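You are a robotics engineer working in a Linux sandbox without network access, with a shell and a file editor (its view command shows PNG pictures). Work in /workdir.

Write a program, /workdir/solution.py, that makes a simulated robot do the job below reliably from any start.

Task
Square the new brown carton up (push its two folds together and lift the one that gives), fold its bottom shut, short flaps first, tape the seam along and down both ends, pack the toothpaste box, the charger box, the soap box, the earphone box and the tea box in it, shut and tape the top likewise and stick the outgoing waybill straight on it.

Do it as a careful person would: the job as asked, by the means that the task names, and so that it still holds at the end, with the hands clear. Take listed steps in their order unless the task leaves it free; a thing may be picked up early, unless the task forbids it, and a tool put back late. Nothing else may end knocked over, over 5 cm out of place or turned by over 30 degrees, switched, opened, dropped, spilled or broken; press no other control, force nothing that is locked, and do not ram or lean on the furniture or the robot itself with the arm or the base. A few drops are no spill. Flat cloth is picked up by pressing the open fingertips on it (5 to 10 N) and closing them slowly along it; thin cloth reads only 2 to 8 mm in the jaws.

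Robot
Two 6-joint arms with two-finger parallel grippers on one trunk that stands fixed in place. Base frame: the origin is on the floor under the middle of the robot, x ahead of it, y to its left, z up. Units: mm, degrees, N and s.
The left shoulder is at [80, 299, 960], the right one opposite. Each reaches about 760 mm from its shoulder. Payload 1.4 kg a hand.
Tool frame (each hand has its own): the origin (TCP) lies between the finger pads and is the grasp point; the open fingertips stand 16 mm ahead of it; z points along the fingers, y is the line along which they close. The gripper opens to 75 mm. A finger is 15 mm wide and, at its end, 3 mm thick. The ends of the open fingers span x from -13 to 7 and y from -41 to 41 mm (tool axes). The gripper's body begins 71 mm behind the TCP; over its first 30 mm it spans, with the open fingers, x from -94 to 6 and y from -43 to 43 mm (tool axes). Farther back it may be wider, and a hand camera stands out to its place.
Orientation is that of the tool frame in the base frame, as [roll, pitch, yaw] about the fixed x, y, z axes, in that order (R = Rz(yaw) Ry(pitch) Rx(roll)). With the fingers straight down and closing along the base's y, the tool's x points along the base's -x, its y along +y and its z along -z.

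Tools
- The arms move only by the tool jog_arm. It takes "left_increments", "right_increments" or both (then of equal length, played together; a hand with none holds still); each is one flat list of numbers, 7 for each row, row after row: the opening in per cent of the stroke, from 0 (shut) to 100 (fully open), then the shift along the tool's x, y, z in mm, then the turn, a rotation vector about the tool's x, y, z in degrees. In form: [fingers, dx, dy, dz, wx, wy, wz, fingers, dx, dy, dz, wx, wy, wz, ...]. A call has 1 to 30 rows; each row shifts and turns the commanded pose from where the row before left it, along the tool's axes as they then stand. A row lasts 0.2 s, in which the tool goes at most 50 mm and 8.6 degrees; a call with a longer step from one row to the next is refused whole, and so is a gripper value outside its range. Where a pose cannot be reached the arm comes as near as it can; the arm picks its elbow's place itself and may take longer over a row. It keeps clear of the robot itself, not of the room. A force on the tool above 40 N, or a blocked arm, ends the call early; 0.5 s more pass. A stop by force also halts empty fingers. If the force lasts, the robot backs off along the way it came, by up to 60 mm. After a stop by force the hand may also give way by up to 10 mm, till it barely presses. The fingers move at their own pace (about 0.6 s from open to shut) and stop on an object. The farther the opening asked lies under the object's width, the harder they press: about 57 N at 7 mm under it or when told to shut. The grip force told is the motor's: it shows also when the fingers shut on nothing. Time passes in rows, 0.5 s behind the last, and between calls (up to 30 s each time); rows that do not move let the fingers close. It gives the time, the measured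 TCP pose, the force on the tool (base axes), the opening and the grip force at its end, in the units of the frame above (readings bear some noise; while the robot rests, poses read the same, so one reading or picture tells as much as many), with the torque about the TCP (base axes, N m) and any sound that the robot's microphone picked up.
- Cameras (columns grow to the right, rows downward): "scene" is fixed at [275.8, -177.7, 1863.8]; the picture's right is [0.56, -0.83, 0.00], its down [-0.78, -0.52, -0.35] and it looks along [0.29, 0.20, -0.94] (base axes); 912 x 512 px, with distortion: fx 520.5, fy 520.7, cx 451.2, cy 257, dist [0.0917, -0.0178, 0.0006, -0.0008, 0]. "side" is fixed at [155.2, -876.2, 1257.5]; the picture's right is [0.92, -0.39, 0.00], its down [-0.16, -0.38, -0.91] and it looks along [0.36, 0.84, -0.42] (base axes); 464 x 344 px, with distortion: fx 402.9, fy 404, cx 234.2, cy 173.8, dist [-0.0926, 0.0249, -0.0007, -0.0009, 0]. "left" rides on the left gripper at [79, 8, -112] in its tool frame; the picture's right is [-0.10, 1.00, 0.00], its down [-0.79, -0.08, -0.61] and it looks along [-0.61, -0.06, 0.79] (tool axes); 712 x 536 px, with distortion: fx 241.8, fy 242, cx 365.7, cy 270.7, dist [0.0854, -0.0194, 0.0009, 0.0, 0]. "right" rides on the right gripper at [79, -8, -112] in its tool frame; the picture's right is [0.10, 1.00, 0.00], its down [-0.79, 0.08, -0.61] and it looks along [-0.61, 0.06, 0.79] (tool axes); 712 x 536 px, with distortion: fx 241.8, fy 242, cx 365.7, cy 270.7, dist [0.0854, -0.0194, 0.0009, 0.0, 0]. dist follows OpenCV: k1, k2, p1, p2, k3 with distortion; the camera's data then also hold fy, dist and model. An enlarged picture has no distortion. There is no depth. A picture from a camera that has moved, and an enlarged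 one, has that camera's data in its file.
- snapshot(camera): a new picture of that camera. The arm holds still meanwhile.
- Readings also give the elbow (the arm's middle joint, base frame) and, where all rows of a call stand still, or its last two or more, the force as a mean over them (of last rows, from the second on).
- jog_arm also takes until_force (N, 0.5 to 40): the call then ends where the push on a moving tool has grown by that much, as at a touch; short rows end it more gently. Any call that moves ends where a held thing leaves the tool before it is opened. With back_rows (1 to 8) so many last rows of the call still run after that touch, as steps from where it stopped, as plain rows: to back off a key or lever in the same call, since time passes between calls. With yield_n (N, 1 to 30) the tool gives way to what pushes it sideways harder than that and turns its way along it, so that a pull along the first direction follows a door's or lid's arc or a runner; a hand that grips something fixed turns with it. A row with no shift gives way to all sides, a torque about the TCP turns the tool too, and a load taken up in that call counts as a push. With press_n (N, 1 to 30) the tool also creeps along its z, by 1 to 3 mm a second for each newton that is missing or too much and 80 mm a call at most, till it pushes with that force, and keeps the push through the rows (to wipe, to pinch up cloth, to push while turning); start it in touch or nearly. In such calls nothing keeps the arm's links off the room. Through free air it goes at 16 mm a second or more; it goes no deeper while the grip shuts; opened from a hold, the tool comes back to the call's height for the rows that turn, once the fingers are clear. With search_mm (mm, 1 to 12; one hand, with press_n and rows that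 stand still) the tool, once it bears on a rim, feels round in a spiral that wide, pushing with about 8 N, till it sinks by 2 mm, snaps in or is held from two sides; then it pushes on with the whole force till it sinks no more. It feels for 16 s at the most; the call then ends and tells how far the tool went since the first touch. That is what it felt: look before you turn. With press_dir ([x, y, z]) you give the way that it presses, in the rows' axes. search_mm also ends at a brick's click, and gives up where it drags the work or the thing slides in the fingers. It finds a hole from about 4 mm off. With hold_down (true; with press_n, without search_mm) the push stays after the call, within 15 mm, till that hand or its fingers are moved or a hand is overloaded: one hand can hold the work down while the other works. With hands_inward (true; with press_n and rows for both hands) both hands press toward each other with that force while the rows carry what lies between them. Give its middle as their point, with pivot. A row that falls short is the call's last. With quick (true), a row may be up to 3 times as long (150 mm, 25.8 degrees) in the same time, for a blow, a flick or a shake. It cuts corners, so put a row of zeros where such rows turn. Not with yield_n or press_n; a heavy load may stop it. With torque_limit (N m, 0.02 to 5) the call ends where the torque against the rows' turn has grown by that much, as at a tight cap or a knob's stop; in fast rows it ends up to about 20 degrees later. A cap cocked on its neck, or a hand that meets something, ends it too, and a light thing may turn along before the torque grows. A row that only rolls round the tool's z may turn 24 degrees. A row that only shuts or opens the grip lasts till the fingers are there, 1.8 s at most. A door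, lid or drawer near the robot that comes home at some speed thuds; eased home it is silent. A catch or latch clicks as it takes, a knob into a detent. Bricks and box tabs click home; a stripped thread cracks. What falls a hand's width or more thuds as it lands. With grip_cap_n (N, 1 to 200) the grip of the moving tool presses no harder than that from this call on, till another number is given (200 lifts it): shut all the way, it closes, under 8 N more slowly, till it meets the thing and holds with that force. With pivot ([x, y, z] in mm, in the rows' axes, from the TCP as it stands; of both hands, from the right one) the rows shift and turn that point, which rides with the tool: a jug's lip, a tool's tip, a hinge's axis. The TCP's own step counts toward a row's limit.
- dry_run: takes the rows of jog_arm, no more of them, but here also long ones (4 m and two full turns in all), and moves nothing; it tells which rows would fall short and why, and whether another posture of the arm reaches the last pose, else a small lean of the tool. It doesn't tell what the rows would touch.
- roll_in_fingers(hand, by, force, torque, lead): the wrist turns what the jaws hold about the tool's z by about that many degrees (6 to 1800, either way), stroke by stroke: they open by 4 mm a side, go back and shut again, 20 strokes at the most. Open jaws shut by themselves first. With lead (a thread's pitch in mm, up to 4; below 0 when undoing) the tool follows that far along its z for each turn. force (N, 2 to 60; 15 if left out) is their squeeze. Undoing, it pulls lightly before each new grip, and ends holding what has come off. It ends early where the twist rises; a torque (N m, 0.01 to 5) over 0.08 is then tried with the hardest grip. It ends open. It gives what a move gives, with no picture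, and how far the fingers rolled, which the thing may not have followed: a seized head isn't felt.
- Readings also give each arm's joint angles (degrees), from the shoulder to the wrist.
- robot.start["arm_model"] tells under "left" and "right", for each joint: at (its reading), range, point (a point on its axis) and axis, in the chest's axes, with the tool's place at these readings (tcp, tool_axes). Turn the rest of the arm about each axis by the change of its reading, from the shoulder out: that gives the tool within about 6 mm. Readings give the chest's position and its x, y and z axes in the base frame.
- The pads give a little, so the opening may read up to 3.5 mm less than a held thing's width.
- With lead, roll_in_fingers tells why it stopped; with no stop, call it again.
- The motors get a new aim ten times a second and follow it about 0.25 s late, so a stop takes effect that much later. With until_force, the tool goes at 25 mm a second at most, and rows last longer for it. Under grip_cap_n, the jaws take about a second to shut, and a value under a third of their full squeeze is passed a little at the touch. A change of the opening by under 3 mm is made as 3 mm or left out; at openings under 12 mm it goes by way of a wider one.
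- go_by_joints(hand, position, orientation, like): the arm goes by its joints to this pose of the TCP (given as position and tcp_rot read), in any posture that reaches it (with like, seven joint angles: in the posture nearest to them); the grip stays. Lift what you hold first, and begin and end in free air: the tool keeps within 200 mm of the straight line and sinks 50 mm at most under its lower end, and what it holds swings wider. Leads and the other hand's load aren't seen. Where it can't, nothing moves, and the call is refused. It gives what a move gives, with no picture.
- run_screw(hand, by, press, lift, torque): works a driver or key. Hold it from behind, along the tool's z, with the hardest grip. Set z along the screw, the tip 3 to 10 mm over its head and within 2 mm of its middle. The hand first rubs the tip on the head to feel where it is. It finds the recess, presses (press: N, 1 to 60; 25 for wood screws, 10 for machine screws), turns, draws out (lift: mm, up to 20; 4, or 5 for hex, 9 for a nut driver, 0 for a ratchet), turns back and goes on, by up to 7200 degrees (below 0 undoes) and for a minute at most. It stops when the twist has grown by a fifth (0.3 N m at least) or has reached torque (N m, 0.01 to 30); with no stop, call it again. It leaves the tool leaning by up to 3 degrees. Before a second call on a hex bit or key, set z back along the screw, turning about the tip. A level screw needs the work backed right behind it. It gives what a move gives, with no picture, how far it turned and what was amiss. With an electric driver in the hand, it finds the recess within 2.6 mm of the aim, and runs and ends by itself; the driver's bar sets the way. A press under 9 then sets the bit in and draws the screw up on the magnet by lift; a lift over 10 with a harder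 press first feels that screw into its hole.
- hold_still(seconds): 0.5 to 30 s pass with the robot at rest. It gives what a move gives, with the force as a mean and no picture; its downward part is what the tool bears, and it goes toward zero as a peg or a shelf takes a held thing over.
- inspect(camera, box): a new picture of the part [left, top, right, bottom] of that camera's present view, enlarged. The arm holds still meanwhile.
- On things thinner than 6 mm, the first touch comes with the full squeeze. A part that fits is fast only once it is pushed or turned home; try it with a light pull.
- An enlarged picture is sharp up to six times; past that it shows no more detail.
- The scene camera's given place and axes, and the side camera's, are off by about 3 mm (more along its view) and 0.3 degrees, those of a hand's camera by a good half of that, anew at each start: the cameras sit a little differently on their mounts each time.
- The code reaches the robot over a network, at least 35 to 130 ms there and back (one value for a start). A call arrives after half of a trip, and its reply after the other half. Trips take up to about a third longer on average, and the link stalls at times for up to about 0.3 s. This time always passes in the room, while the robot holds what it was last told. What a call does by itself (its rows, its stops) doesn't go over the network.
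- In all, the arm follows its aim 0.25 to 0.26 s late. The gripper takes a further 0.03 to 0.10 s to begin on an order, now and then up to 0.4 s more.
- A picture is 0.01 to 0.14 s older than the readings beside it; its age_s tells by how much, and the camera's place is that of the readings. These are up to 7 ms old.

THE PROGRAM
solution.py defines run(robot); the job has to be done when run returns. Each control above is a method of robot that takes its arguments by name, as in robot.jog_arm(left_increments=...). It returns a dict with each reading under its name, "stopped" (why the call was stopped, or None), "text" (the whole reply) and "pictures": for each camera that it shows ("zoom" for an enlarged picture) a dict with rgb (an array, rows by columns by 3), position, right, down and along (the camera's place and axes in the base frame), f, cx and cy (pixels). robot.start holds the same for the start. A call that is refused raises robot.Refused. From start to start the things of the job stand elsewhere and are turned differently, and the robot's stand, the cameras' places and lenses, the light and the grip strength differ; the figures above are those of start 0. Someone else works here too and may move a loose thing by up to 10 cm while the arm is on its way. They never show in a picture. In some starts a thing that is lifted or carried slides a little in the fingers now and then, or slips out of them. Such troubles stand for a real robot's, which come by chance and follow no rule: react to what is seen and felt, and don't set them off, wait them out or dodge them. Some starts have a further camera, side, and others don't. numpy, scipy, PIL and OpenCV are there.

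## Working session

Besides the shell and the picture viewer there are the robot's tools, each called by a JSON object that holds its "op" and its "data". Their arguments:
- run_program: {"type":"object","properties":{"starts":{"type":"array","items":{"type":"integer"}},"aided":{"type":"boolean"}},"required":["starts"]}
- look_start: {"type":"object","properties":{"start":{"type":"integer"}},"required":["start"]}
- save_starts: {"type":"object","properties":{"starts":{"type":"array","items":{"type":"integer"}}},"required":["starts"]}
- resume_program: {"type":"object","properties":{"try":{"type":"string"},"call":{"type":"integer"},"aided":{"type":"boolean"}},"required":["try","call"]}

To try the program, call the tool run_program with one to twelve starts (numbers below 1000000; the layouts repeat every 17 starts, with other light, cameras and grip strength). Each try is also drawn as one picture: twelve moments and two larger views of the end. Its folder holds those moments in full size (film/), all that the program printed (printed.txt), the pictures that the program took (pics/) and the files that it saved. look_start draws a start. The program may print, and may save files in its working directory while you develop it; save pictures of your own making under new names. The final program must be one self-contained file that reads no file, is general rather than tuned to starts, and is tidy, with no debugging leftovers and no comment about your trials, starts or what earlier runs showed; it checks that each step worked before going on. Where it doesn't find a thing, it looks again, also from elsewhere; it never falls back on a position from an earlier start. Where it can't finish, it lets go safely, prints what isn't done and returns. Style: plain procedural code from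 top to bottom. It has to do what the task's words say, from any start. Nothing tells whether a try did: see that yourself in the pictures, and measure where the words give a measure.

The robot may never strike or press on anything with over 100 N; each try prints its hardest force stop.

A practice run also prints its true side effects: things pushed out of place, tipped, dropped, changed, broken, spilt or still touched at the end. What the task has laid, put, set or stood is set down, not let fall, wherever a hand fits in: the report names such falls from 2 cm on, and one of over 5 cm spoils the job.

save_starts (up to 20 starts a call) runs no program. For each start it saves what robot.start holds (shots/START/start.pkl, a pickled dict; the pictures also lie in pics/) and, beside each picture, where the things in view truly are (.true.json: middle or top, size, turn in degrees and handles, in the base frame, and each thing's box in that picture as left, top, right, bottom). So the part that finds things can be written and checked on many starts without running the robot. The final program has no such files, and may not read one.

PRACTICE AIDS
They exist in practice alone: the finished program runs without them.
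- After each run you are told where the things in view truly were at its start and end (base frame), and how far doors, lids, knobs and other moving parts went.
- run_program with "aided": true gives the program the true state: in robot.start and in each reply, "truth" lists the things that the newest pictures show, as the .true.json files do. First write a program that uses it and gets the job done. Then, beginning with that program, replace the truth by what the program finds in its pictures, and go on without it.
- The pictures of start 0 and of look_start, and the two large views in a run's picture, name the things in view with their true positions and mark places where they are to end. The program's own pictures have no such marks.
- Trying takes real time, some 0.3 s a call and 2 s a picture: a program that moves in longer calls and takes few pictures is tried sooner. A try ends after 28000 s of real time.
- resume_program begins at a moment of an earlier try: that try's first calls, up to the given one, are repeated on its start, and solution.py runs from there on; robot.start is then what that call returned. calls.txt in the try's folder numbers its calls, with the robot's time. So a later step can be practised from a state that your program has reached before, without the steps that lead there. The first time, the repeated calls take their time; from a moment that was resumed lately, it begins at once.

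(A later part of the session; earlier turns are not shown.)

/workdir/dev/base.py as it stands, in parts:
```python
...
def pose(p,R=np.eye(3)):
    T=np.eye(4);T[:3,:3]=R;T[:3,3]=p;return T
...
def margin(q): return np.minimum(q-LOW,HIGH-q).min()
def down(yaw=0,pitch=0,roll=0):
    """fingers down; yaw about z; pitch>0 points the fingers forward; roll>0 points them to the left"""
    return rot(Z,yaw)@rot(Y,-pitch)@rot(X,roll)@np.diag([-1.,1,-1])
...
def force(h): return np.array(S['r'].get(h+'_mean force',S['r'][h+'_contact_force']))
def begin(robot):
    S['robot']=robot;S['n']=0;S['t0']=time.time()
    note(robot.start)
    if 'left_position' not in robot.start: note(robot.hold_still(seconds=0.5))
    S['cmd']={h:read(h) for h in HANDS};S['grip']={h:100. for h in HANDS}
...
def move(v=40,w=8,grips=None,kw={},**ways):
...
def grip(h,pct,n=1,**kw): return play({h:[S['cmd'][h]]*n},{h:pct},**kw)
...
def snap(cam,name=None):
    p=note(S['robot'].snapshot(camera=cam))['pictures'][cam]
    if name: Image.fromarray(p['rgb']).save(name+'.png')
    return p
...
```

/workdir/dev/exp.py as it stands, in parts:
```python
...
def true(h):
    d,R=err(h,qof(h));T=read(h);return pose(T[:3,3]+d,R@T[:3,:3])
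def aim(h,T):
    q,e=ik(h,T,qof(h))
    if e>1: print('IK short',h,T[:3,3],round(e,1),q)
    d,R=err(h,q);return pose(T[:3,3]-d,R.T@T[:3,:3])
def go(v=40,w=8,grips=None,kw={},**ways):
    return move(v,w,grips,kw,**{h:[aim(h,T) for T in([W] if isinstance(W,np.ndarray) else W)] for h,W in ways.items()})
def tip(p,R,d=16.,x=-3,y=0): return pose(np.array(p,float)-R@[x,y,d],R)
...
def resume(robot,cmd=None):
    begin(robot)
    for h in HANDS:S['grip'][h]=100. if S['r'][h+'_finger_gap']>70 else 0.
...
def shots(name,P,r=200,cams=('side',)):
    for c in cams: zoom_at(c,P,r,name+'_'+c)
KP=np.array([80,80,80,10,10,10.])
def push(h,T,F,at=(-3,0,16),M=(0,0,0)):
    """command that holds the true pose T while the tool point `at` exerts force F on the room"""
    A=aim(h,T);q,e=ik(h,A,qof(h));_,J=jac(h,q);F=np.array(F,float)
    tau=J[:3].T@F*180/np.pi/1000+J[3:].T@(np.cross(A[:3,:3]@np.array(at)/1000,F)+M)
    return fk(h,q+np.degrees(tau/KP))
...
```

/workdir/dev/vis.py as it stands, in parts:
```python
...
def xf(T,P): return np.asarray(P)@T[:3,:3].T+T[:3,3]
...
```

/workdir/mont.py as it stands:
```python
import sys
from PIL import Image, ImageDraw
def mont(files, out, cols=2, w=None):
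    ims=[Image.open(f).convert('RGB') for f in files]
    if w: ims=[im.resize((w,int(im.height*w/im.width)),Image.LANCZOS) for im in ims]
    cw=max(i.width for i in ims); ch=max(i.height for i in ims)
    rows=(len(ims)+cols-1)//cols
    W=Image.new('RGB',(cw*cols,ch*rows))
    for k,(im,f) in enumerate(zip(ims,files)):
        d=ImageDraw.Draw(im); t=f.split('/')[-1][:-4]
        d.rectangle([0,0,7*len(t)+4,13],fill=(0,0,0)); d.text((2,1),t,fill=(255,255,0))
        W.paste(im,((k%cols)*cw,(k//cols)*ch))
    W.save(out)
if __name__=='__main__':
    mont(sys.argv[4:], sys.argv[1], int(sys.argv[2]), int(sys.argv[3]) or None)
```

View /workdir/view/m.png

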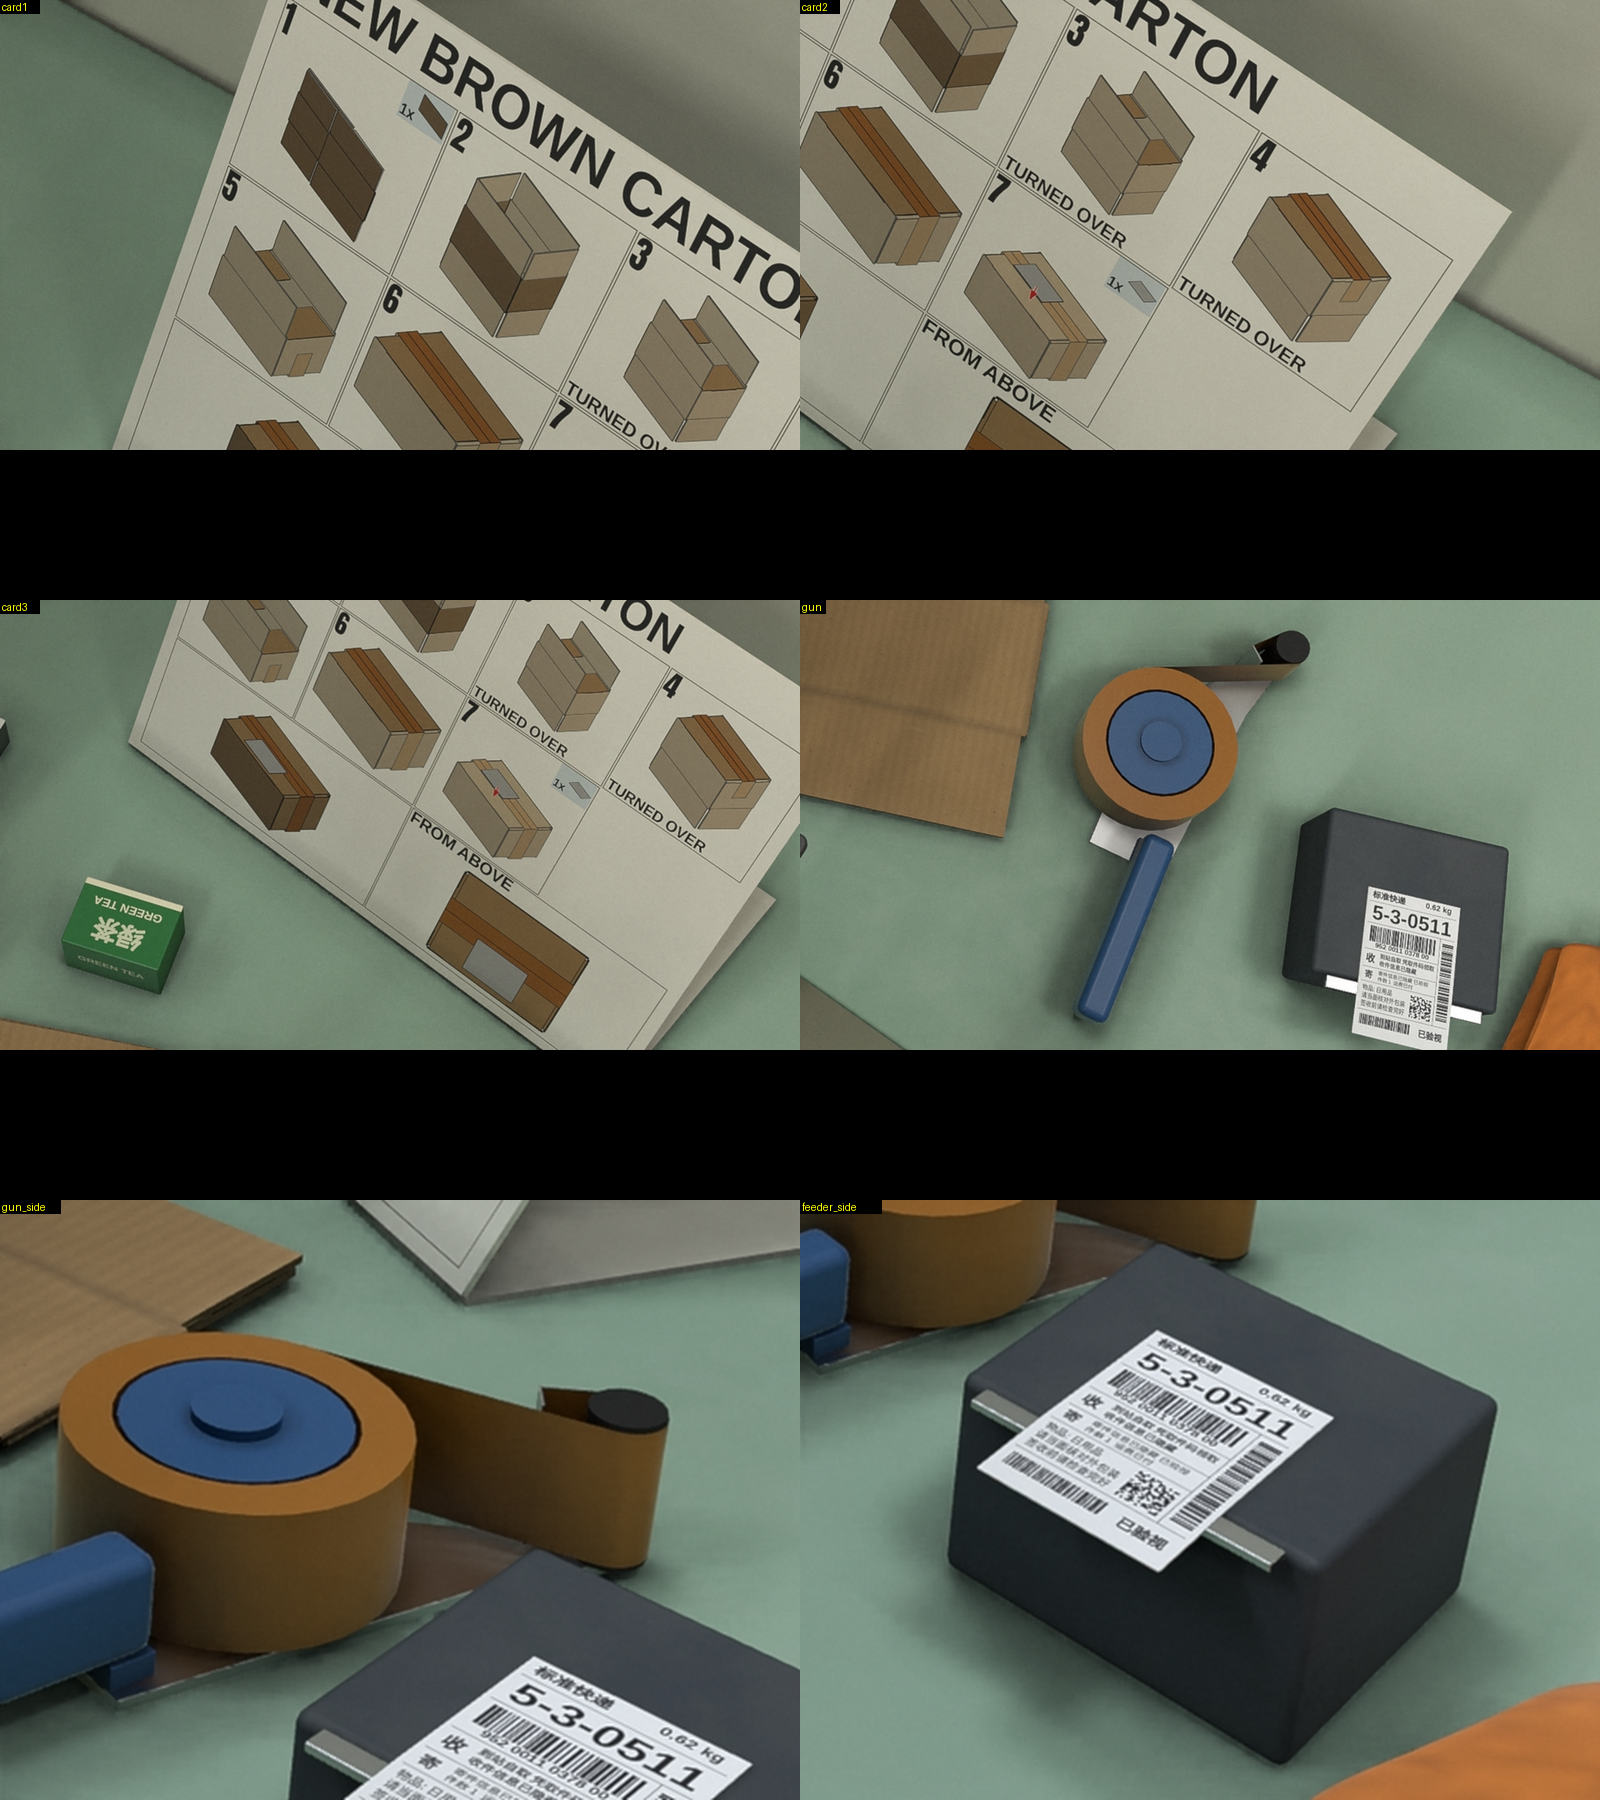

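{"op": "resume_program", "data": {"try": "011_start16", "call": 20, "aided": true}}

```text
start 16: the program ran to its end; ended at 38 s after 4 calls; force stops 0; side effects: none; picture: runs/012_start16/film.png
truly, at the start (base frame, mm): new brown carton middle [500.0, 110.0, 752.0], turned -90.0 degrees; toothpaste box middle [378.0, 442.0, 767.0], turned -103.0 degrees; new brown carton inside top [455.0, 110.0, 828.0], turned -90.0 degrees; charger box middle [420.0, 312.0, 767.0], turned 28.0 degrees; soap box middle [568.0, 400.0, 765.0], turned 120.0 degrees; earphone box middle [683.0, 219.0, 764.0], turned 124.0 degrees; tea box middle [666.0, 398.0, 770.0], turned -55.0 degrees; outgoing waybill middle [490.0, -405.0, 825.0], turned -90.0 degrees; new brown carton back bottom flap middle [411.0, -40.0, 761.0], turned to 0.0 degrees (shut 90.0, open 0.0); new brown carton left bottom flap middle [415.0, 145.0, 758.0], turned to 0.0 degrees (shut 90.0, open 0.0); new brown carton right bottom flap middle [415.0, -75.0, 754.0], turned to -0.0 degrees (shut 90.0, open 0.0); new brown carton front bottom flap middle [411.0, 110.0, 752.0], turned to 0.0 degrees (shut 90.0, open 0.0); new brown carton left wall middle [500.0, 145.0, 758.0], turned to 2.0 degrees (shut 90.0, open 0.0); new brown carton back wall middle [500.0, -40.0, 761.0], turned to 178.0 degrees (shut 90.0, open 0.0); new brown carton right wall middle [500.0, -75.0, 754.0], turned to 2.0 degrees (shut 90.0, open 0.0); door lever middle [189.0, 572.0, 1021.0], turned to -0.0 degrees (shut 0.0, open 40.0)
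truly, at the end (base frame, mm): new brown carton middle [502.0, 108.0, 752.0], turned -91.0 degrees; toothpaste box middle [378.0, 442.0, 767.0], turned -103.0 degrees; new brown carton inside top [458.0, 109.0, 828.0], turned -91.0 degrees; charger box middle [420.0, 312.0, 767.0], turned 28.0 degrees; soap box middle [568.0, 400.0, 765.0], turned 120.0 degrees; earphone box middle [683.0, 219.0, 764.0], turned 124.0 degrees; tea box middle [666.0, 398.0, 770.0], turned -55.0 degrees; outgoing waybill middle [490.0, -405.0, 825.0], turned -90.0 degrees; new brown carton left wall middle [504.0, 163.0, 805.0], turned to 41.8 degrees (shut 90.0, open 0.0); new brown carton left bottom flap middle [419.0, 165.0, 805.0], turned to 0.0 degrees (shut 90.0, open 0.0); blue tape gun middle [534.0, -256.0, 779.0], turned 10.0 degrees; new brown carton left top flap middle [588.0, 161.0, 805.0], turned to 0.0 degrees (shut 90.0, open 0.0); new brown carton right wall middle [499.0, -60.0, 802.0], turned to 41.8 degrees (shut 90.0, open 0.0); new brown carton front bottom flap middle [414.0, 109.0, 752.0], turned to 0.2 degrees (shut 90.0, open 0.0); new brown carton right bottom flap middle [414.0, -58.0, 802.0], turned to -0.0 degrees (shut 90.0, open 0.0); new brown carton right top flap middle [584.0, -61.0, 802.0], turned to -0.0 degrees (shut 90.0, open 0.0)
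truly, parts that move: new brown carton back bottom flap turns from 90 (shut) to 0 (open) degrees: 0 at the start, 0 to 0 on the way, 0 at the end; new brown carton left bottom flap turns from 90 (shut) to 0 (open) degrees: 0 at the start, 0 to 0 on the way, 0 at the end; new brown carton right bottom flap turns from 90 (shut) to 0 (open) degrees: -0 at the start, -0 to -0 on the way, -0 at the end; new brown carton front bottom flap turns from 90 (shut) to 0 (open) degrees: 0 at the start, 0 to 0.2 on the way, 0.2 at the end; new brown carton left wall turns from 90 (shut) to 0 (open) degrees: 2 at the start, 2 to 99.8 on the way, 41.8 at the end; new brown carton back wall turns from 90 (shut) to 0 (open) degrees: 178 at the start, 80.2 to 178 on the way, 125.6 at the end; new brown carton right wall turns from 90 (shut) to 0 (open) degrees: 2 at the start, 2 to 99.8 on the way, 41.8 at the end; door lever turns from 0 (shut) to 40 (open) degrees: -0 at the start, -0 to -0 on the way, -0 at the end
free lw 41.8 [502.0, 108.0, 752.0] -91.0 0 l [492.2 219.3 751.3] F[-0.9  0.5  2.4] r [ 493.6 -184.9  827.7] F[ 5.9  3.  -1.9]
wait lw 41.8 [502.0, 108.0, 752.0] -91.0 0 l [492.2 219.4 751.3] F[0.  0.2 1.4] r [ 493.4 -185.2  827.6] F[ 4.5  1.8 -0.7]
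```

```bash
cd /workdir
python - <<'E'
import json,glob
for s in (16,0,3):
  for f in glob.glob(f'shots/{s}/pics/*.true.json'):
    d=json.load(open(f))
    for t in (d if isinstance(d,list) else d.get('things',d)):
        if 'gun' in t['name']: print(s,f[-20:],t)
E
cat > an8.py <<'E'
import sys; sys.path.insert(0,'dev')
from exp import *
# gun upright, plane y-z
def gunpose(roller,tilt,yaw=0):
    # tilt>0: handle leans to the left (+y)
    R=rot(Z,yaw)@rot(X,-tilt)@np.array([[0,0,-1],[0,-1,0],[-1,0,0.]]).T
    return pose(np.array(roller)-R@[230,-34,0],R)
for al in (30,45,60):
  H=pose([45,0,0],down(0,al))
  for x in (400,480):
   for top in (765,870,945):
    out=[]
    for y,dz,tilt in ((-160,-45,-10),(-130,0,0),(-30,0,30),(80,0,45),(105,-45,70),(105,-45,90)):
        T=gunpose([x,y,top+dz],tilt)@H
        q,e=ik('right',T);out.append('%4.0f'%(margin(q) if e<1 else -e))
    print(al,x,top,*out,q)
E
python an8.py
```

```text
3 s/000_side.true.json {'name': 'blue tape gun', 'centre': [448.0, -284.0, 779.0], 'size': [307.0, 125.0, 58.0], 'yaw': 11.0, 'tilt': 0, 'foot_top_z': [750.0, 808.0], 'handles': [[359.0, -318.0, 779.0]], 'box': [250, 203, 386, 264]}
3 /000_scene.true.json {'name': 'blue tape gun', 'centre': [448.0, -284.0, 779.0], 'size': [307.0, 125.0, 58.0], 'yaw': 11.0, 'tilt': 0, 'foot_top_z': [750.0, 808.0], 'handles': [[359.0, -318.0, 779.0]], 'box': [513, 122, 619, 255]}
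3 /000_right.true.json {'name': 'blue tape gun', 'centre': [448.0, -284.0, 779.0], 'size': [307.0, 125.0, 58.0], 'yaw': 11.0, 'tilt': 0, 'foot_top_z': [750.0, 808.0], 'handles': [[359.0, -318.0, 779.0]], 'box': [407, 178, 494, 352]}
3 s/000_left.true.json {'name': 'blue tape gun', 'centre': [448.0, -284.0, 779.0], 'size': [307.0, 125.0, 58.0], 'yaw': 11.0, 'tilt': 0, 'foot_top_z': [750.0, 808.0], 'handles': [[359.0, -318.0, 779.0]], 'box': [-6, 245, 117, 361]}
30 400 765 -128 -246 -280 -330  -78  -61 [ 74.5 114.2   3.6  -8.1 178.  109.2]
30 400 870 -128 -246 -280 -307  -90  -52 [ 74.9 105.7   2.   -8.9 178.   98.7]
30 400 945 -128 -246 -280 -275  -70  -52 [ 75.   98.7   2.  -10.9 178.   89.8]
30 480 765 -139 -231 -234 -268  -75  -86 [ 67.7 110.5   8.5 -11.  178.  107.4]
30 480 870 -139 -231 -234 -261  -50  -62 [ 67.9  93.3  24.  -14.5 178.  102.6]
30 480 945 -139 -231 -234 -225  -49  -57 [ 68.   87.8  22.  -14.9 178.   94.9]
45 400 765 -127 -259 -331 -326 -117 -103 [ 75.1 115.1   2.   -6.4 178.  110.2]
45 400 870 -127 -259 -331 -300 -106 -100 [ 75.7 105.8   2.   -8.  178.   99.6]
45 400 945 -127 -259 -326 -283 -103 -101 [ 76.   88.   22.  -14.4 178.   95.5]
45 480 765 -139 -242 -290 -317 -101 -109 [ 68.4 103.1  22.  -11.9 178.  112.3]
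45 480 870 -139 -242 -290 -290  -87  -94 [ 68.8  94.4  22.  -13.2 178.  102.8]
45 480 945 -139 -242 -290 -273  -86  -91 [ 68.9  87.2  23.2 -14.9 178.   95.4]
60 400 765 -133 -262 -353 -327 -160 -147 [ 75.6 115.4   2.   -5.2 178.  111.3]
60 400 870 -133 -262 -332 -302 -152 -148 [ 76.5 106.1   2.   -7.6 178.  100.1]
60 400 945 -133 -262 -299 -287 -149 -150 [ 76.9  98.8   2.  -10.6 178.   90. ]
60 480 765 -144 -247 -321 -329 -139 -144 [ 68.7 100.3  28.3 -14.3 178.  113. ]
60 480 870 -144 -247 -289 -298 -130 -136 [ 69.6  94.4  22.  -12.7 178.  103.1]
60 480 945 -144 -247 -274 -280 -130 -134 [ 69.7  86.1  25.8 -15.2 178.   96.4]
```

```bash
cd /workdir; cat > an8.py <<'E'
import sys; sys.path.insert(0,'dev')
from exp import *
def gunpose(roller,dep,yaw=0):
    # dep: how far the gun's x points below the horizontal; pull direction is -x turned by yaw
    R=rot(Z,yaw)@rot(Y,dep)@rot(X,90)
    return pose(np.array(roller)-R@[230,-34,0],R)
for al in (30,45):
  H=pose([45,0,0],down(0,al))
  for yaw in (0,20,40,-20):
   for c in ((450,0),(520,0),(480,-80)):
    for top in (870,945):
      out=[];q=None
      for u,dz,dep in ((126,-55,90),(126,0,90),(50,0,60),(-113,0,45),(-126,-55,30),(-126,-55,50)):
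        T=gunpose(np.r_[c,top+dz]+rot(Z,yaw)@[u,0,0],dep,yaw)@H
        best=min((ik('right',T,q0) for q0 in ([0,10,90,60,90,90],[0,10,90,60,90,-90],[-30,30,70,30,120,-90],[-30,30,70,30,50,90])),key=lambda r:r[1]-margin(r[0])*0.01)
        q,e=best;out.append('%4.0f'%(margin(q) if e<1 else -e))
        if dep==90:q1=q
      print(al,yaw,c,top,*out,q1,q)
E
python an8.py
```

```text
30 0 (450, 0) 870  -17  -31    2  -13  -31  -22 [ 14.   74.    2.   73.4  33.3 118. ] [ 43.2 -17.7 163.1 -30.5  65.7 118. ]
30 0 (450, 0) 945  -37  -57    2  -13    3  -22 [ 14.2  67.1   2.   74.6  33.6 118. ] [ 43.2 -30.6 150.1  -4.5  65.7 118. ]
30 0 (520, 0) 870  -68  -80    5    1    6   -5 [ 12.9  76.9   2.   61.6  34.5 118. ] [ 32.3  -3.3 151.4 -30.5  55.9 118. ]
30 0 (520, 0) 945  -86 -103    5    1    7   -5 [ 13.   70.4   2.   63.8  35.2 118. ] [ 32.3 -15.2 140.5  -7.7  55.9 118. ]
30 0 (480, -80) 870  -31  -40   16   10  -80    8 [  5.7  70.6  10.   74.   30.  115.8] [ 17.4 -23.6 163.1 -15.4  43.1 109.6]
30 0 (480, -80) 945  -44  -60   16   10    4    8 [  5.9  67.7   2.   79.5  29.6 118. ] [ 17.4 -34.2 149.1   9.2  43.1 109.6]
30 20 (450, 0) 870  -61  -69   27   25    2   25 [ 18.9  72.2  10.2  69.6  27.8 115.7] [ 15.5  -9.8 148.7   7.7  27.3  82.4]
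30 20 (450, 0) 945  -73  -88   27   25   14   25 [ 19.   65.9  10.   69.3  27.3 116.8] [ 15.5 -18.5 136.1  29.   27.3  82.4]
30 20 (520, 0) 870 -102 -112   26   23   18   23 [ 17.3  74.8  10.   56.3  28.8 117.1] [ 11.8   6.3 132.1  14.7  25.4  75.2]
30 20 (520, 0) 945 -117 -131   -5   23   20   23 [ 17.3  72.6   2.   64.6  27.6 118. ] [ 11.8  -1.3 121.1  33.3  25.4  75.2]
30 20 (480, -80) 870  -72  -81   19   19   14   21 [ 11.   71.9  10.5  76.4  26.2 107. ] [ -4.9   5.8 130.8  54.1  22.9  34.3]
30 20 (480, -80) 945  -85  -95   -5    8   14   16 [ 11.1  66.   10.   75.5  24.  114.2] [ -4.9  -1.2 119.5  72.5  22.9  34.3]
30 40 (450, 0) 870  -98 -108  -65  -11    7    6 [ 24.   73.2  10.   75.8  24.8 104.4] [  2.5  25.  108.7  81.7  28.    7.1]
30 40 (450, 0) 945 -111 -118  -42  -83  -37  -39 [ 24.2  66.9  12.   64.4  21.5 114.6] [ 2.5 19.  98.4 88.  28.   7.3]
30 40 (520, 0) 870 -135 -141  -43  -45    0  -11 [ 21.9  75.3  12.   51.9  23.7 115.1] [ 2.1 38.9 86.3 88.  28.3  6.4]
30 40 (520, 0) 945 -144 -157  -57 -133  -60  -78 [ 21.9  70.5  10.   57.1  21.3 116.2] [ 2.1 35.5 72.7 88.  28.2  6.8]
30 40 (480, -80) 870 -113 -115  -73 -114  -51  -60 [16.3 71.8 11.9 79.2 24.3 98.1] [-11.2  36.6  92.8  88.   37.5 -11.2]
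30 40 (480, -80) 945 -119 -131  -84 -320 -136 -157 [ 16.4  66.6  10.   84.2  22.2 100.4] [-11.2  34.7  72.4  88.   37.4 -11. ]
30 -20 (450, 0) 870  -66  -66  -50  -61  -28  -75 [ 10.2  40.5  64.9  33.7  41.5 118. ] [ 65.6  -2.9 153.2 -37.  104.7 118. ]
30 -20 (450, 0) 945  -66  -66  -50  -61  -28  -75 [ 10.2  44.3  41.1  53.7  41.5 118. ] [ 65.6 -15.8 142.6 -13.5 104.7 118. ]
30 -20 (520, 0) 870  -61  -71  -42  -46  -13  -59 [  9.2  69.2  12.8  55.   41.7 118. ] [ 52.9   4.9 145.3 -37.7  93.  118. ]
30 -20 (520, 0) 945  -74  -88  -42  -46  -13  -59 [  9.5  67.5   2.   63.7  42.8 118. ] [ 52.9  -7.  135.8 -16.3  93.  118. ]
30 -20 (480, -80) 870  -29  -29  -24  -42  -14  -54 [  1.   51.1  44.3  52.9  36.  118. ] [ 48.2 -16.4 163.4 -34.5  88.7 118. ]
30 -20 (480, -80) 945  -29  -41  -24  -42  -14  -54 [  1.2  61.1   8.8  74.6  36.5 118. ] [ 48.2 -30.1 150.7  -8.1  88.7 118. ]
45 0 (450, 0) 870  -32  -46    4  -21  -10  -29 [ 15.8  66.2  10.   78.   47.  117.7] [ 52.4 -26.6 156.5  -7.1  85.9 118. ]
45 0 (450, 0) 945  -52  -71    4  -21  -10  -29 [ 15.9  59.6  10.   78.9  47.  118. ] [ 52.4 -32.8 141.6  14.1  85.9 118. ]
45 0 (520, 0) 870  -75  -89    7    0    5   -6 [ 14.5  69.1  10.   66.9  47.9 118. ] [ 39.2 -12.5 147.7 -11.   74.9 118. ]
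45 0 (520, 0) 945  -94 -112    7    0    5   -6 [ 14.6  63.   10.   68.1  48.  118. ] [ 39.2 -19.9 134.3   9.6  74.9 118. ]
45 0 (480, -80) 870  -45  -57   16    7  -74    6 [  7.3  66.6  10.   81.5  44.4 112.2] [ 26.1 -35.9 159.2   3.6  64.2 112. ]
45 0 (480, -80) 945  -62  -77   16    7    8    6 [  7.3  60.2  10.   82.2  43.4 116.7] [ 26.1 -39.9 143.2  23.6  64.2 112. ]
45 20 (450, 0) 870  -72  -85   28   28  -26   24 [ 20.2  68.2  10.   78.7  42.8 109.4] [ 19.9 -23.2 150.6  12.6  45.   89.9]
45 20 (450, 0) 945  -89 -103   28   28   12   28 [ 20.2  62.1  10.   79.1  41.3 114.3] [ 19.9 -28.2 135.6  32.6  45.   89.9]
45 20 (520, 0) 870 -112 -121   32   34   10   34 [ 18.4  70.9  10.   67.7  42.4 115.6] [ 14.7  -5.3 136.9  12.8  41.8  83.9]
45 20 (520, 0) 945 -126 -137   -3   34   21   34 [ 18.6  64.3  11.9  62.3  42.6 116.7] [ 14.7 -11.1 123.7  31.8  41.8  83.9]
45 20 (480, -80) 870  -84  -95   30   30   13   32 [ 12.2  68.1  10.   84.2  41.8 100.5] [ -3.7 -12.1 139.5  38.8  33.9  56.6]
45 20 (480, -80) 945  -99 -109   11   25   20   30 [ 12.2  61.2  11.8  79.3  39.2 109.3] [ -3.7 -16.6 125.2  57.6  33.9  56.6]
45 40 (450, 0) 870 -104 -120    6   20   20   28 [25.1 69.  10.1 82.8 41.  96.7] [  2.    7.8 120.2  60.1  33.2  30.5]
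45 40 (450, 0) 945 -125 -138  -29    3   15   11 [ 25.   63.2  10.   83.3  38.7 101.7] [  2.    3.4 107.3  77.4  33.2  30.5]
45 40 (520, 0) 870 -146 -156  -27   17   20   23 [ 22.7  71.2  10.   72.8  40.4 102.3] [  1.6  22.2 101.6  64.9  33.2  29.7]
45 40 (520, 0) 945 -155 -168  -47    0   18    7 [ 22.6  65.3  11.2  68.4  38.4 110. ] [ 1.6 18.8 88.8 81.1 33.2 29.7]
45 40 (480, -80) 870 -116 -125  -73  -14    6    6 [17.4 68.5 10.  88.  41.8 86.2] [-13.   21.1 105.1  82.   37.9   5.9]
45 40 (480, -80) 945 -126 -141  -50  -98  -47  -47 [17.2 61.9 11.3 86.8 38.4 94.2] [-13.   17.3  92.   88.   37.9   6. ]
45 -20 (450, 0) 870  -42  -42  -48  -88  -70  -99 [ 12.1  52.   32.4  67.7  53.2 118. ] [ 71.2  -6.5 142.5  -8.2 117.9 118. ]
45 -20 (450, 0) 945  -43  -58  -48  -88  -70  -99 [ 12.3  59.9   2.   85.7  53.7 118. ] [ 71.2 -13.8 129.8  11.7 117.9 118. ]
45 -20 (520, 0) 870  -55  -68  -38  -64  -39  -74 [ 11.1  70.4   2.   73.6  53.9 118. ] [ 58.6   0.4 136.7 -12.4 107.8 118. ]
45 -20 (520, 0) 945  -74  -92  -38  -64  -39  -74 [ 11.3  63.9   2.   75.9  54.6 118. ] [ 58.6  -6.9 124.8   6.7 107.8 118. ]
45 -20 (480, -80) 870   -8  -21  -19  -61  -47  -71 [  2.9  66.8   4.1  85.2  49.4 118. ] [ 56.6 -21.9 154.   -7.8 106.1 118. ]
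45 -20 (480, -80) 945  -28  -49  -19  -61  -47  -71 [  3.1  60.9   2.   87.9  49.5 118. ] [ 56.6 -28.7 139.6  13.4 106.1 118. ]
```

```bash
cd /workdir; cat >> dev/exp.py <<'E'
ROLLER=np.array([230.,-34,0])
def gunpose(roller,dep,yaw=0):
    R=rot(Z,yaw)@rot(Y,dep)@rot(X,90)
    return pose(np.array(roller,float)-R@ROLLER,R)
def tr(name):
    return S['truth'].get(name)
E
cat > solution.py <<'E'
import sys; sys.path.insert(0,'/workdir/dev')
from exp import *
def run(robot):
    begin(robot)
    G=pose([444.3,-288.5,778],rot(Z,10));H=pose([42,0,-3],down(0,40))
    T=G@H
    RL=down(0,20,-30)
    go(right=[pose(T[:3,3]+[-30,0,150],T[:3,:3])],left=tip([500,170,800],RL),grips={'right':70,'left':0})
    go(v=15,right=[T@pose([0,0,-50]),T],left=push('left',tip([500,170,762],RL),[0,0,-10]))
    print(true('right')[:3,3],T[:3,3])
    grip('right',0,3);print(S['r']['right_finger_gap'],S['r']['right_grip_force'])
    shots('a',[490,-280,800],170,('side','scene'));print(tr('blue tape gun'))
    f0=force('right')
    go(v=10,right=pose(T[:3,3]+[0,0,60],T[:3,:3]));print(true('right')[:3,3],force('right'),f0)
    go(v=20,right=pose(T[:3,3]+[-30,0,150],T[:3,:3]));print(true('right')[:3,3],force('right'),S['r']['right_wrist_torque'])
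    shots('b',[490,-280,920],170,('side','scene'));print(tr('blue tape gun'));snap('right','b_right')
    print((true('right')@inv(H))[:3])
    go(v=25,w=5,right=gunpose([580,-80,830],55)@H);print(qof('right'),force('right'))
    shots('c',[520,-80,880],170,('side','scene'));print(tr('blue tape gun'));snap('right','c_right')
    print(xf(true('right')@inv(H),ROLLER))
E
```

```text
(no output)
```

{"op": "run_program", "data": {"starts": [16], "aided": true}}

```text
start 16: the program ran to its end; ended at 17 s after 14 calls; force stops 0; side effects: send carton left is still touched; send gun is still touched; picture: runs/013_start16/film.png
truly, at the start (base frame, mm): new brown carton middle [500.0, 110.0, 752.0], turned -90.0 degrees; toothpaste box middle [378.0, 442.0, 767.0], turned -103.0 degrees; new brown carton inside top [455.0, 110.0, 828.0], turned -90.0 degrees; charger box middle [420.0, 312.0, 767.0], turned 28.0 degrees; soap box middle [568.0, 400.0, 765.0], turned 120.0 degrees; earphone box middle [683.0, 219.0, 764.0], turned 124.0 degrees; tea box middle [666.0, 398.0, 770.0], turned -55.0 degrees; outgoing waybill middle [490.0, -405.0, 825.0], turned -90.0 degrees; new brown carton back bottom flap middle [411.0, -40.0, 761.0], turned to 0.0 degrees (shut 90.0, open 0.0); new brown carton left bottom flap middle [415.0, 145.0, 758.0], turned to 0.0 degrees (shut 90.0, open 0.0); new brown carton right bottom flap middle [415.0, -75.0, 754.0], turned to -0.0 degrees (shut 90.0, open 0.0); new brown carton front bottom flap middle [411.0, 110.0, 752.0], turned to 0.0 degrees (shut 90.0, open 0.0); new brown carton left wall middle [500.0, 145.0, 758.0], turned to 2.0 degrees (shut 90.0, open 0.0); new brown carton back wall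 middle [500.0, -40.0, 761.0], turned to 178.0 degrees (shut 90.0, open 0.0); new brown carton right wall middle [500.0, -75.0, 754.0], turned to 2.0 degrees (shut 90.0, open 0.0); door lever middle [189.0, 572.0, 1021.0], turned to -0.0 degrees (shut 0.0, open 40.0)
truly, at the end (base frame, mm): new brown carton middle [500.0, 110.0, 752.0], turned -90.0 degrees; toothpaste box middle [378.0, 442.0, 767.0], turned -103.0 degrees; new brown carton inside top [456.0, 110.0, 828.0], turned -90.0 degrees; charger box middle [420.0, 312.0, 767.0], turned 28.0 degrees; soap box middle [568.0, 400.0, 765.0], turned 120.0 degrees; earphone box middle [683.0, 219.0, 764.0], turned 124.0 degrees; tea box middle [666.0, 398.0, 770.0], turned -55.0 degrees; outgoing waybill middle [490.0, -405.0, 825.0], turned -90.0 degrees; new brown carton left wall middle [500.0, 145.0, 758.0], turned to 2.0 degrees (shut 90.0, open 0.0); new brown carton left bottom flap middle [415.0, 145.0, 758.0], turned to 0.0 degrees (shut 90.0, open 0.0); blue tape gun middle [537.0, -92.0, 931.0], turned -9.0 degrees; new brown carton front bottom flap middle [411.0, 110.0, 752.0], turned to 0.1 degrees (shut 90.0, open 0.0); new brown carton left top flap middle [585.0, 145.0, 758.0], turned to 0.0 degrees (shut 90.0, open 0.0); new brown carton front top flap middle [589.0, 110.0, 752.0], turned to 0.0 degrees (shut 90.0, open 0.0); new brown carton back wall middle [500.0, -40.0, 761.0], turned to 178.0 degrees (shut 90.0, open 0.0); new brown carton right wall middle [500.0, -76.0, 754.0], turned to 2.0 degrees (shut 90.0, open 0.0)
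truly, parts that move: new brown carton back bottom flap turns from 90 (shut) to 0 (open) degrees: 0 at the start, 0 to 0 on the way, 0 at the end; new brown carton left bottom flap turns from 90 (shut) to 0 (open) degrees: 0 at the start, 0 to 0 on the way, 0 at the end; new brown carton right bottom flap turns from 90 (shut) to 0 (open) degrees: -0 at the start, -0 to -0 on the way, -0 at the end; new brown carton front bottom flap turns from 90 (shut) to 0 (open) degrees: 0 at the start, 0 to 0.1 on the way, 0.1 at the end; new brown carton left wall turns from 90 (shut) to 0 (open) degrees: 2 at the start, 2 to 2 on the way, 2 at the end; new brown carton back wall turns from 90 (shut) to 0 (open) degrees: 178 at the start, 178 to 178 on the way, 178 at the end; new brown carton right wall turns from 90 (shut) to 0 (open) degrees: 2 at the start, 2 to 2 on the way, 2 at the end; door lever turns from 0 (shut) to 40 (open) degrees: -0 at the start, -0 to -0 on the way, -0 at the end
[ 480.7 -282.7  774.8] [ 485.7 -281.2  775. ]
21.8 53.6
{'name': 'blue tape gun', 'centre': [534.0, -256.0, 779.0], 'size': [307.0, 125.0, 58.0], 'yaw': 10.0, 'tilt': 0, 'foot_top_z': [750.0, 808.0], 'handles': [[445.0, -289.0, 779.0]]}
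[ 457.4 -282.9  803.6] [-0.6  0.  -7.4] [-2.9 -0.7  1.1]
[ 431.3 -282.6  893.7] [ 0.3 -0.5 -5.7] [-0.1, 0.21, 0.03]
{'name': 'blue tape gun', 'centre': [481.0, -257.0, 888.0], 'size': [307.0, 125.0, 58.0], 'yaw': 10.0, 'tilt': 7, 'foot_top_z': [838.0, 937.0], 'handles': [[393.0, -290.0, 900.0]]}
[[   1.    -0.2    0.1  390.6]
 [   0.2    1.     0.  -289.6]
 [  -0.1    0.     1.   902. ]]
[  8.8  22.8 103.3  17.1  47.2 101.4] [ 1.4 -1.  -1.6]
{'name': 'blue tape gun', 'centre': [538.0, -92.0, 931.0], 'size': [307.0, 125.0, 58.0], 'yaw': -9.0, 'tilt': 86, 'foot_top_z': [765.0, 1097.0], 'handles': [[477.0, -85.0, 1004.0]]}
[ 556.6 -100.   795.7]
```

```bash
cd /workdir; R=runs/013_start16; python mont.py view/m.png 3 560 $R/a_side.png $R/b_side.png $R/b_right.png $R/c_side.png $R/c_scene.png $R/c_right.png; cat $R/calls.txt | tail -8
```

```text
7 10.7 s jog_arm
8 10.8 s inspect
9 10.9 s inspect
10 11.3 s snapshot
11 16.6 s jog_arm
12 16.6 s inspect
13 16.8 s inspect
14 17.2 s snapshot
```

View /workdir/view/m.png

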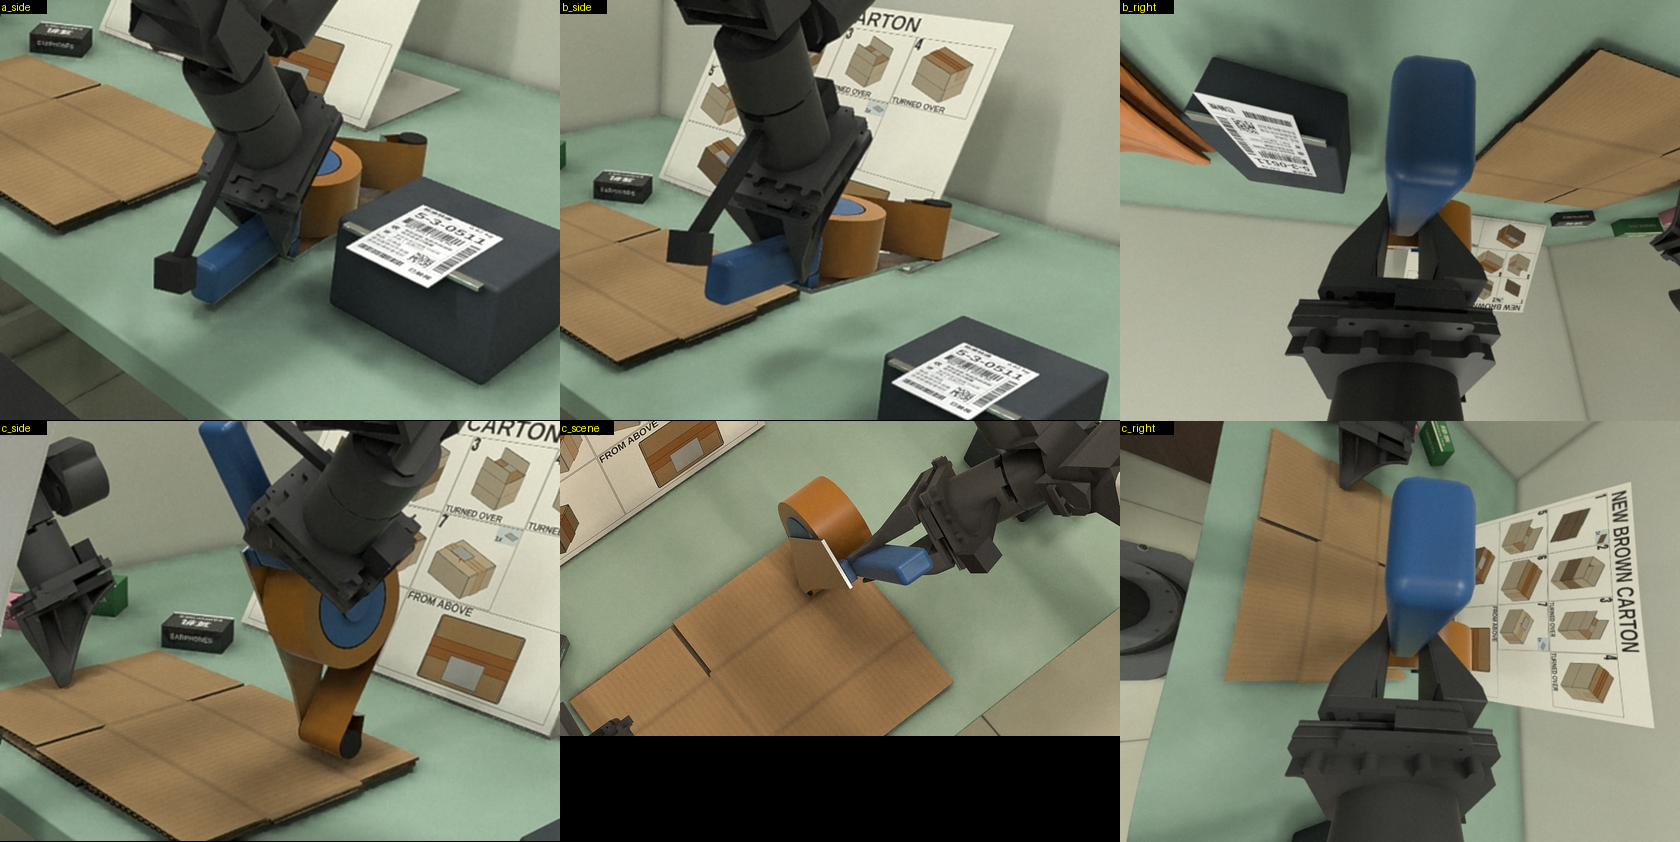

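```bash
cd /workdir; cat >> dev/exp.py <<'E'
def loaded(h,T,loads,q0=None):
    A=aim(h,T);q,e=ik(h,A,qof(h) if q0 is None else q0);_,J=jac(h,q);tau=np.zeros(6)
    for F,at in loads:
        F=np.array(F,float);tau+=J[:3].T@F*180/np.pi/1000+J[3:].T@np.cross(A[:3,:3]@np.array(at)/1000,F)
    return fk(h,q+np.degrees(tau/KP))
def felt(h):
    """joint torques the springs exert"""
    q,e=ik(h,S['cmd'][h],qof(h));return np.radians(q-qof(h))*KP
E
cat > solution.py <<'E'
import sys; sys.path.insert(0,'/workdir/dev')
from exp import *
H=pose([37,0,-3],down(0,40));COM=xf(inv(H),[115,10,-5]);RO=xf(inv(H),ROLLER)
def gun(roller,dep,F=(0,0,0),W=5.): return loaded('right',gunpose(roller,dep)@H,[([0,0,W],COM),(F,RO)])
def tell(tag):
    G=true('right')@inv(H);print(tag,'roller',xf(G,ROLLER),'dep %.1f'%np.degrees(np.arcsin(-G[2,0])),'axis',G[:3,2].round(2)*100,'F',force('right'),S['r']['right_wrist_torque'],[l for l in S['r']['text'].split('\n') if 'ound' in l or 'hear' in l])
def run(robot):
    resume(robot);S['grip']['right']=0
    S['cmd']['right']=aim('right',gunpose([580,-80,830],55)@pose([42,0,-3],down(0,40)))
    print(felt('right')*100)
    move(v=10,w=2,right=gun([580,-80,800],60));tell('above');print(felt('right')*100)
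    move(v=5,w=2,right=gun([580,-80,774],60,[0,0,-10]));tell('press')
    shots('a',[560,-80,800],90,('side',))
    for x in (550,520,490,460):
        move(v=5,w=2,right=gun([x,-80,774],60,[-3,0,-10]));tell('x%d'%x)
        if x in(550,460):shots('b%d'%x,[540,-80,800],90,('side',))
    move(v=5,w=2,right=gun([420,-80,800],60,[-3,0,0]));tell('lift')
    shots('c',[500,-80,800],120,('side','scene'))
    print(list(S['truth']))
    print(S['r']['text'])
E
```

```text
(no output)
```

{"op": "resume_program", "data": {"try": "013_start16", "call": 11, "aided": true}}

```text
start 16: the program ran to its end; ended at 37 s after 14 calls; force stops 0; side effects: send carton left is still touched; send gun is still touched; picture: runs/014_start16/film.png
truly, at the start (base frame, mm): new brown carton middle [500.0, 110.0, 752.0], turned -90.0 degrees; toothpaste box middle [378.0, 442.0, 767.0], turned -103.0 degrees; new brown carton inside top [455.0, 110.0, 828.0], turned -90.0 degrees; charger box middle [420.0, 312.0, 767.0], turned 28.0 degrees; soap box middle [568.0, 400.0, 765.0], turned 120.0 degrees; earphone box middle [683.0, 219.0, 764.0], turned 124.0 degrees; tea box middle [666.0, 398.0, 770.0], turned -55.0 degrees; outgoing waybill middle [490.0, -405.0, 825.0], turned -90.0 degrees; new brown carton back bottom flap middle [411.0, -40.0, 761.0], turned to 0.0 degrees (shut 90.0, open 0.0); new brown carton left bottom flap middle [415.0, 145.0, 758.0], turned to 0.0 degrees (shut 90.0, open 0.0); new brown carton right bottom flap middle [415.0, -75.0, 754.0], turned to -0.0 degrees (shut 90.0, open 0.0); new brown carton front bottom flap middle [411.0, 110.0, 752.0], turned to 0.0 degrees (shut 90.0, open 0.0); new brown carton left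 wall middle [500.0, 145.0, 758.0], turned to 2.0 degrees (shut 90.0, open 0.0); new brown carton back wall middle [500.0, -40.0, 761.0], turned to 178.0 degrees (shut 90.0, open 0.0); new brown carton right wall middle [500.0, -75.0, 754.0], turned to 2.0 degrees (shut 90.0, open 0.0); door lever middle [189.0, 572.0, 1021.0], turned to -0.0 degrees (shut 0.0, open 40.0)
truly, at the end (base frame, mm): new brown carton middle [501.0, 109.0, 752.0], turned -90.0 degrees; toothpaste box middle [378.0, 442.0, 767.0], turned -103.0 degrees; new brown carton inside top [456.0, 110.0, 828.0], turned -90.0 degrees; charger box middle [420.0, 312.0, 767.0], turned 28.0 degrees; soap box middle [568.0, 400.0, 765.0], turned 120.0 degrees; earphone box middle [683.0, 219.0, 764.0], turned 124.0 degrees; tea box middle [666.0, 398.0, 770.0], turned -55.0 degrees; outgoing waybill middle [490.0, -405.0, 825.0], turned -90.0 degrees; new brown carton left wall middle [501.0, 145.0, 758.0], turned to 2.0 degrees (shut 90.0, open 0.0); new brown carton left bottom flap middle [416.0, 145.0, 758.0], turned to 0.0 degrees (shut 90.0, open 0.0); blue tape gun middle [377.0, -76.0, 927.0], turned 4.0 degrees; new brown carton front bottom flap middle [412.0, 110.0, 752.0], turned to 0.1 degrees (shut 90.0, open 0.0); new brown carton left top flap middle [586.0, 144.0, 758.0], turned to 0.0 degrees (shut 90.0, open 0.0); new brown carton front top flap middle [589.0, 109.0, 752.0], turned to 0.1 degrees (shut 90.0, open 0.0); new brown carton back bottom flap middle [411.0, -40.0, 761.0], turned to 0.5 degrees (shut 90.0, open 0.0); new brown carton back wall middle [500.0, -40.0, 761.0], turned to 178.0 degrees (shut 90.0, open 0.0)
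truly, parts that move: new brown carton back bottom flap turns from 90 (shut) to 0 (open) degrees: 0 at the start, 0 to 0.5 on the way, 0.5 at the end; new brown carton left bottom flap turns from 90 (shut) to 0 (open) degrees: 0 at the start, 0 to 0 on the way, 0 at the end; new brown carton right bottom flap turns from 90 (shut) to 0 (open) degrees: -0 at the start, -0 to -0 on the way, 0 at the end; new brown carton front bottom flap turns from 90 (shut) to 0 (open) degrees: 0 at the start, 0 to 0.1 on the way, 0.1 at the end; new brown carton left wall turns from 90 (shut) to 0 (open) degrees: 2 at the start, 2 to 2 on the way, 2 at the end; new brown carton back wall turns from 90 (shut) to 0 (open) degrees: 178 at the start, 178 to 178 on the way, 178 at the end; new brown carton right wall turns from 90 (shut) to 0 (open) degrees: 2 at the start, 2 to 2 on the way, 2 at the end; door lever turns from 0 (shut) to 40 (open) degrees: -0 at the start, -0 to -0 on the way, -0 at the end
[  28.1 -182.   -24.9  -89.7  -52.1    6.7]
above roller [582.  -79.7 808.2] dep 58.8 axis [   0. -100.   -0.] F [-4.8  0.1 -4.3] [-0.08, 0.23, -0.05] []
[  -0.3  -85.1 -296.8  -65.2  -56.7   -5.5]
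press roller [576.6 -84.  778.3] dep 60.8 axis [  -1. -100.    1.] F [-0.5  0.2  6.7] [-0.12, -0.27, -0.04] []
x550 roller [548.6 -76.4 776.8] dep 60.4 axis [   1. -100.   -1.] F [ 6.6 -1.1  6.1] [-0.25, -0.87, 0.0] []
x520 roller [513.2 -73.9 776.7] dep 60.9 axis [   2. -100.   -2.] F [ 3.3 -0.2  6.7] [-0.27, -0.83, -0.02] []
x490 roller [484.2 -72.7 776.7] dep 60.9 axis [   3. -100.   -2.] F [ 4.1 -1.5  7.5] [-0.19, -0.81, 0.03] []
x460 roller [447.6 -68.6 776.9] dep 61.5 axis [   3. -100.   -3.] F [ 0.4 -2.5  8. ] [-0.25, -0.76, -0.04] []
lift roller [383.4 -71.1 785.4] dep 66.7 axis [   3. -100.   -3.] F [ 3.2 -0.2 -5.3] [0.04, 0.19, 0.08] []
['new brown carton', 'toothpaste box', 'new brown carton inside', 'charger box', 'soap box', 'earphone box', 'tea box', 'outgoing waybill', 'new brown carton left wall', 'new brown carton left bottom flap', 'blue tape gun', 'new brown carton front bottom flap', 'new brown carton left top flap', 'new brown carton front top flap', 'new brown carton back bottom flap', 'new brown carton back wall']
clock: 36.3
left_position: [474.8, 185.2, 771.4]
left_tcp_rot: [-152.4, 11.6, -179.0]
left_contact_force: [-4.3, 0.7, 11.4]
left_wrist_torque: [0.09, -0.05, -0.07]
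left_finger_gap: 0.0
left_grip_force: 42.1
left_joint angles: [5.0, 45.2, 0.0, 95.0, 25.2, 63.7, 6.6]
left_elbow: [267.1, 282.0, 1145.8]
right_position: [337.7, -75.7, 978.4]
right_tcp_rot: [145.0, -47.9, 117.6]
right_contact_force: [3.2, -0.2, -5.3]
right_wrist_torque: [0.04, 0.19, 0.08]
right_finger_gap: 21.8
right_grip_force: 54.6
right_joint angles: [14.3, -4.5, 0.0, 138.6, 8.7, 43.7, 109.1]
right_elbow: [59.3, -300.1, 1223.0]
right joints allow a turn about the tool's z of: [0.0, -230.0]
chest position: [-0.3, -0.0, 960.0]
chest axes: [[1.0, 0.0, 0.0001], [0.0, 1.0, 0.0], [-0.0001, 0.0, 1.0]]
```

```bash
cd /workdir; R=runs/014_start16; python mont.py view/m.png 3 560 $R/a_side.png $R/b550_side.png $R/b460_side.png $R/c_side.png $R/c_scene.png
```

```text
(no output)
```

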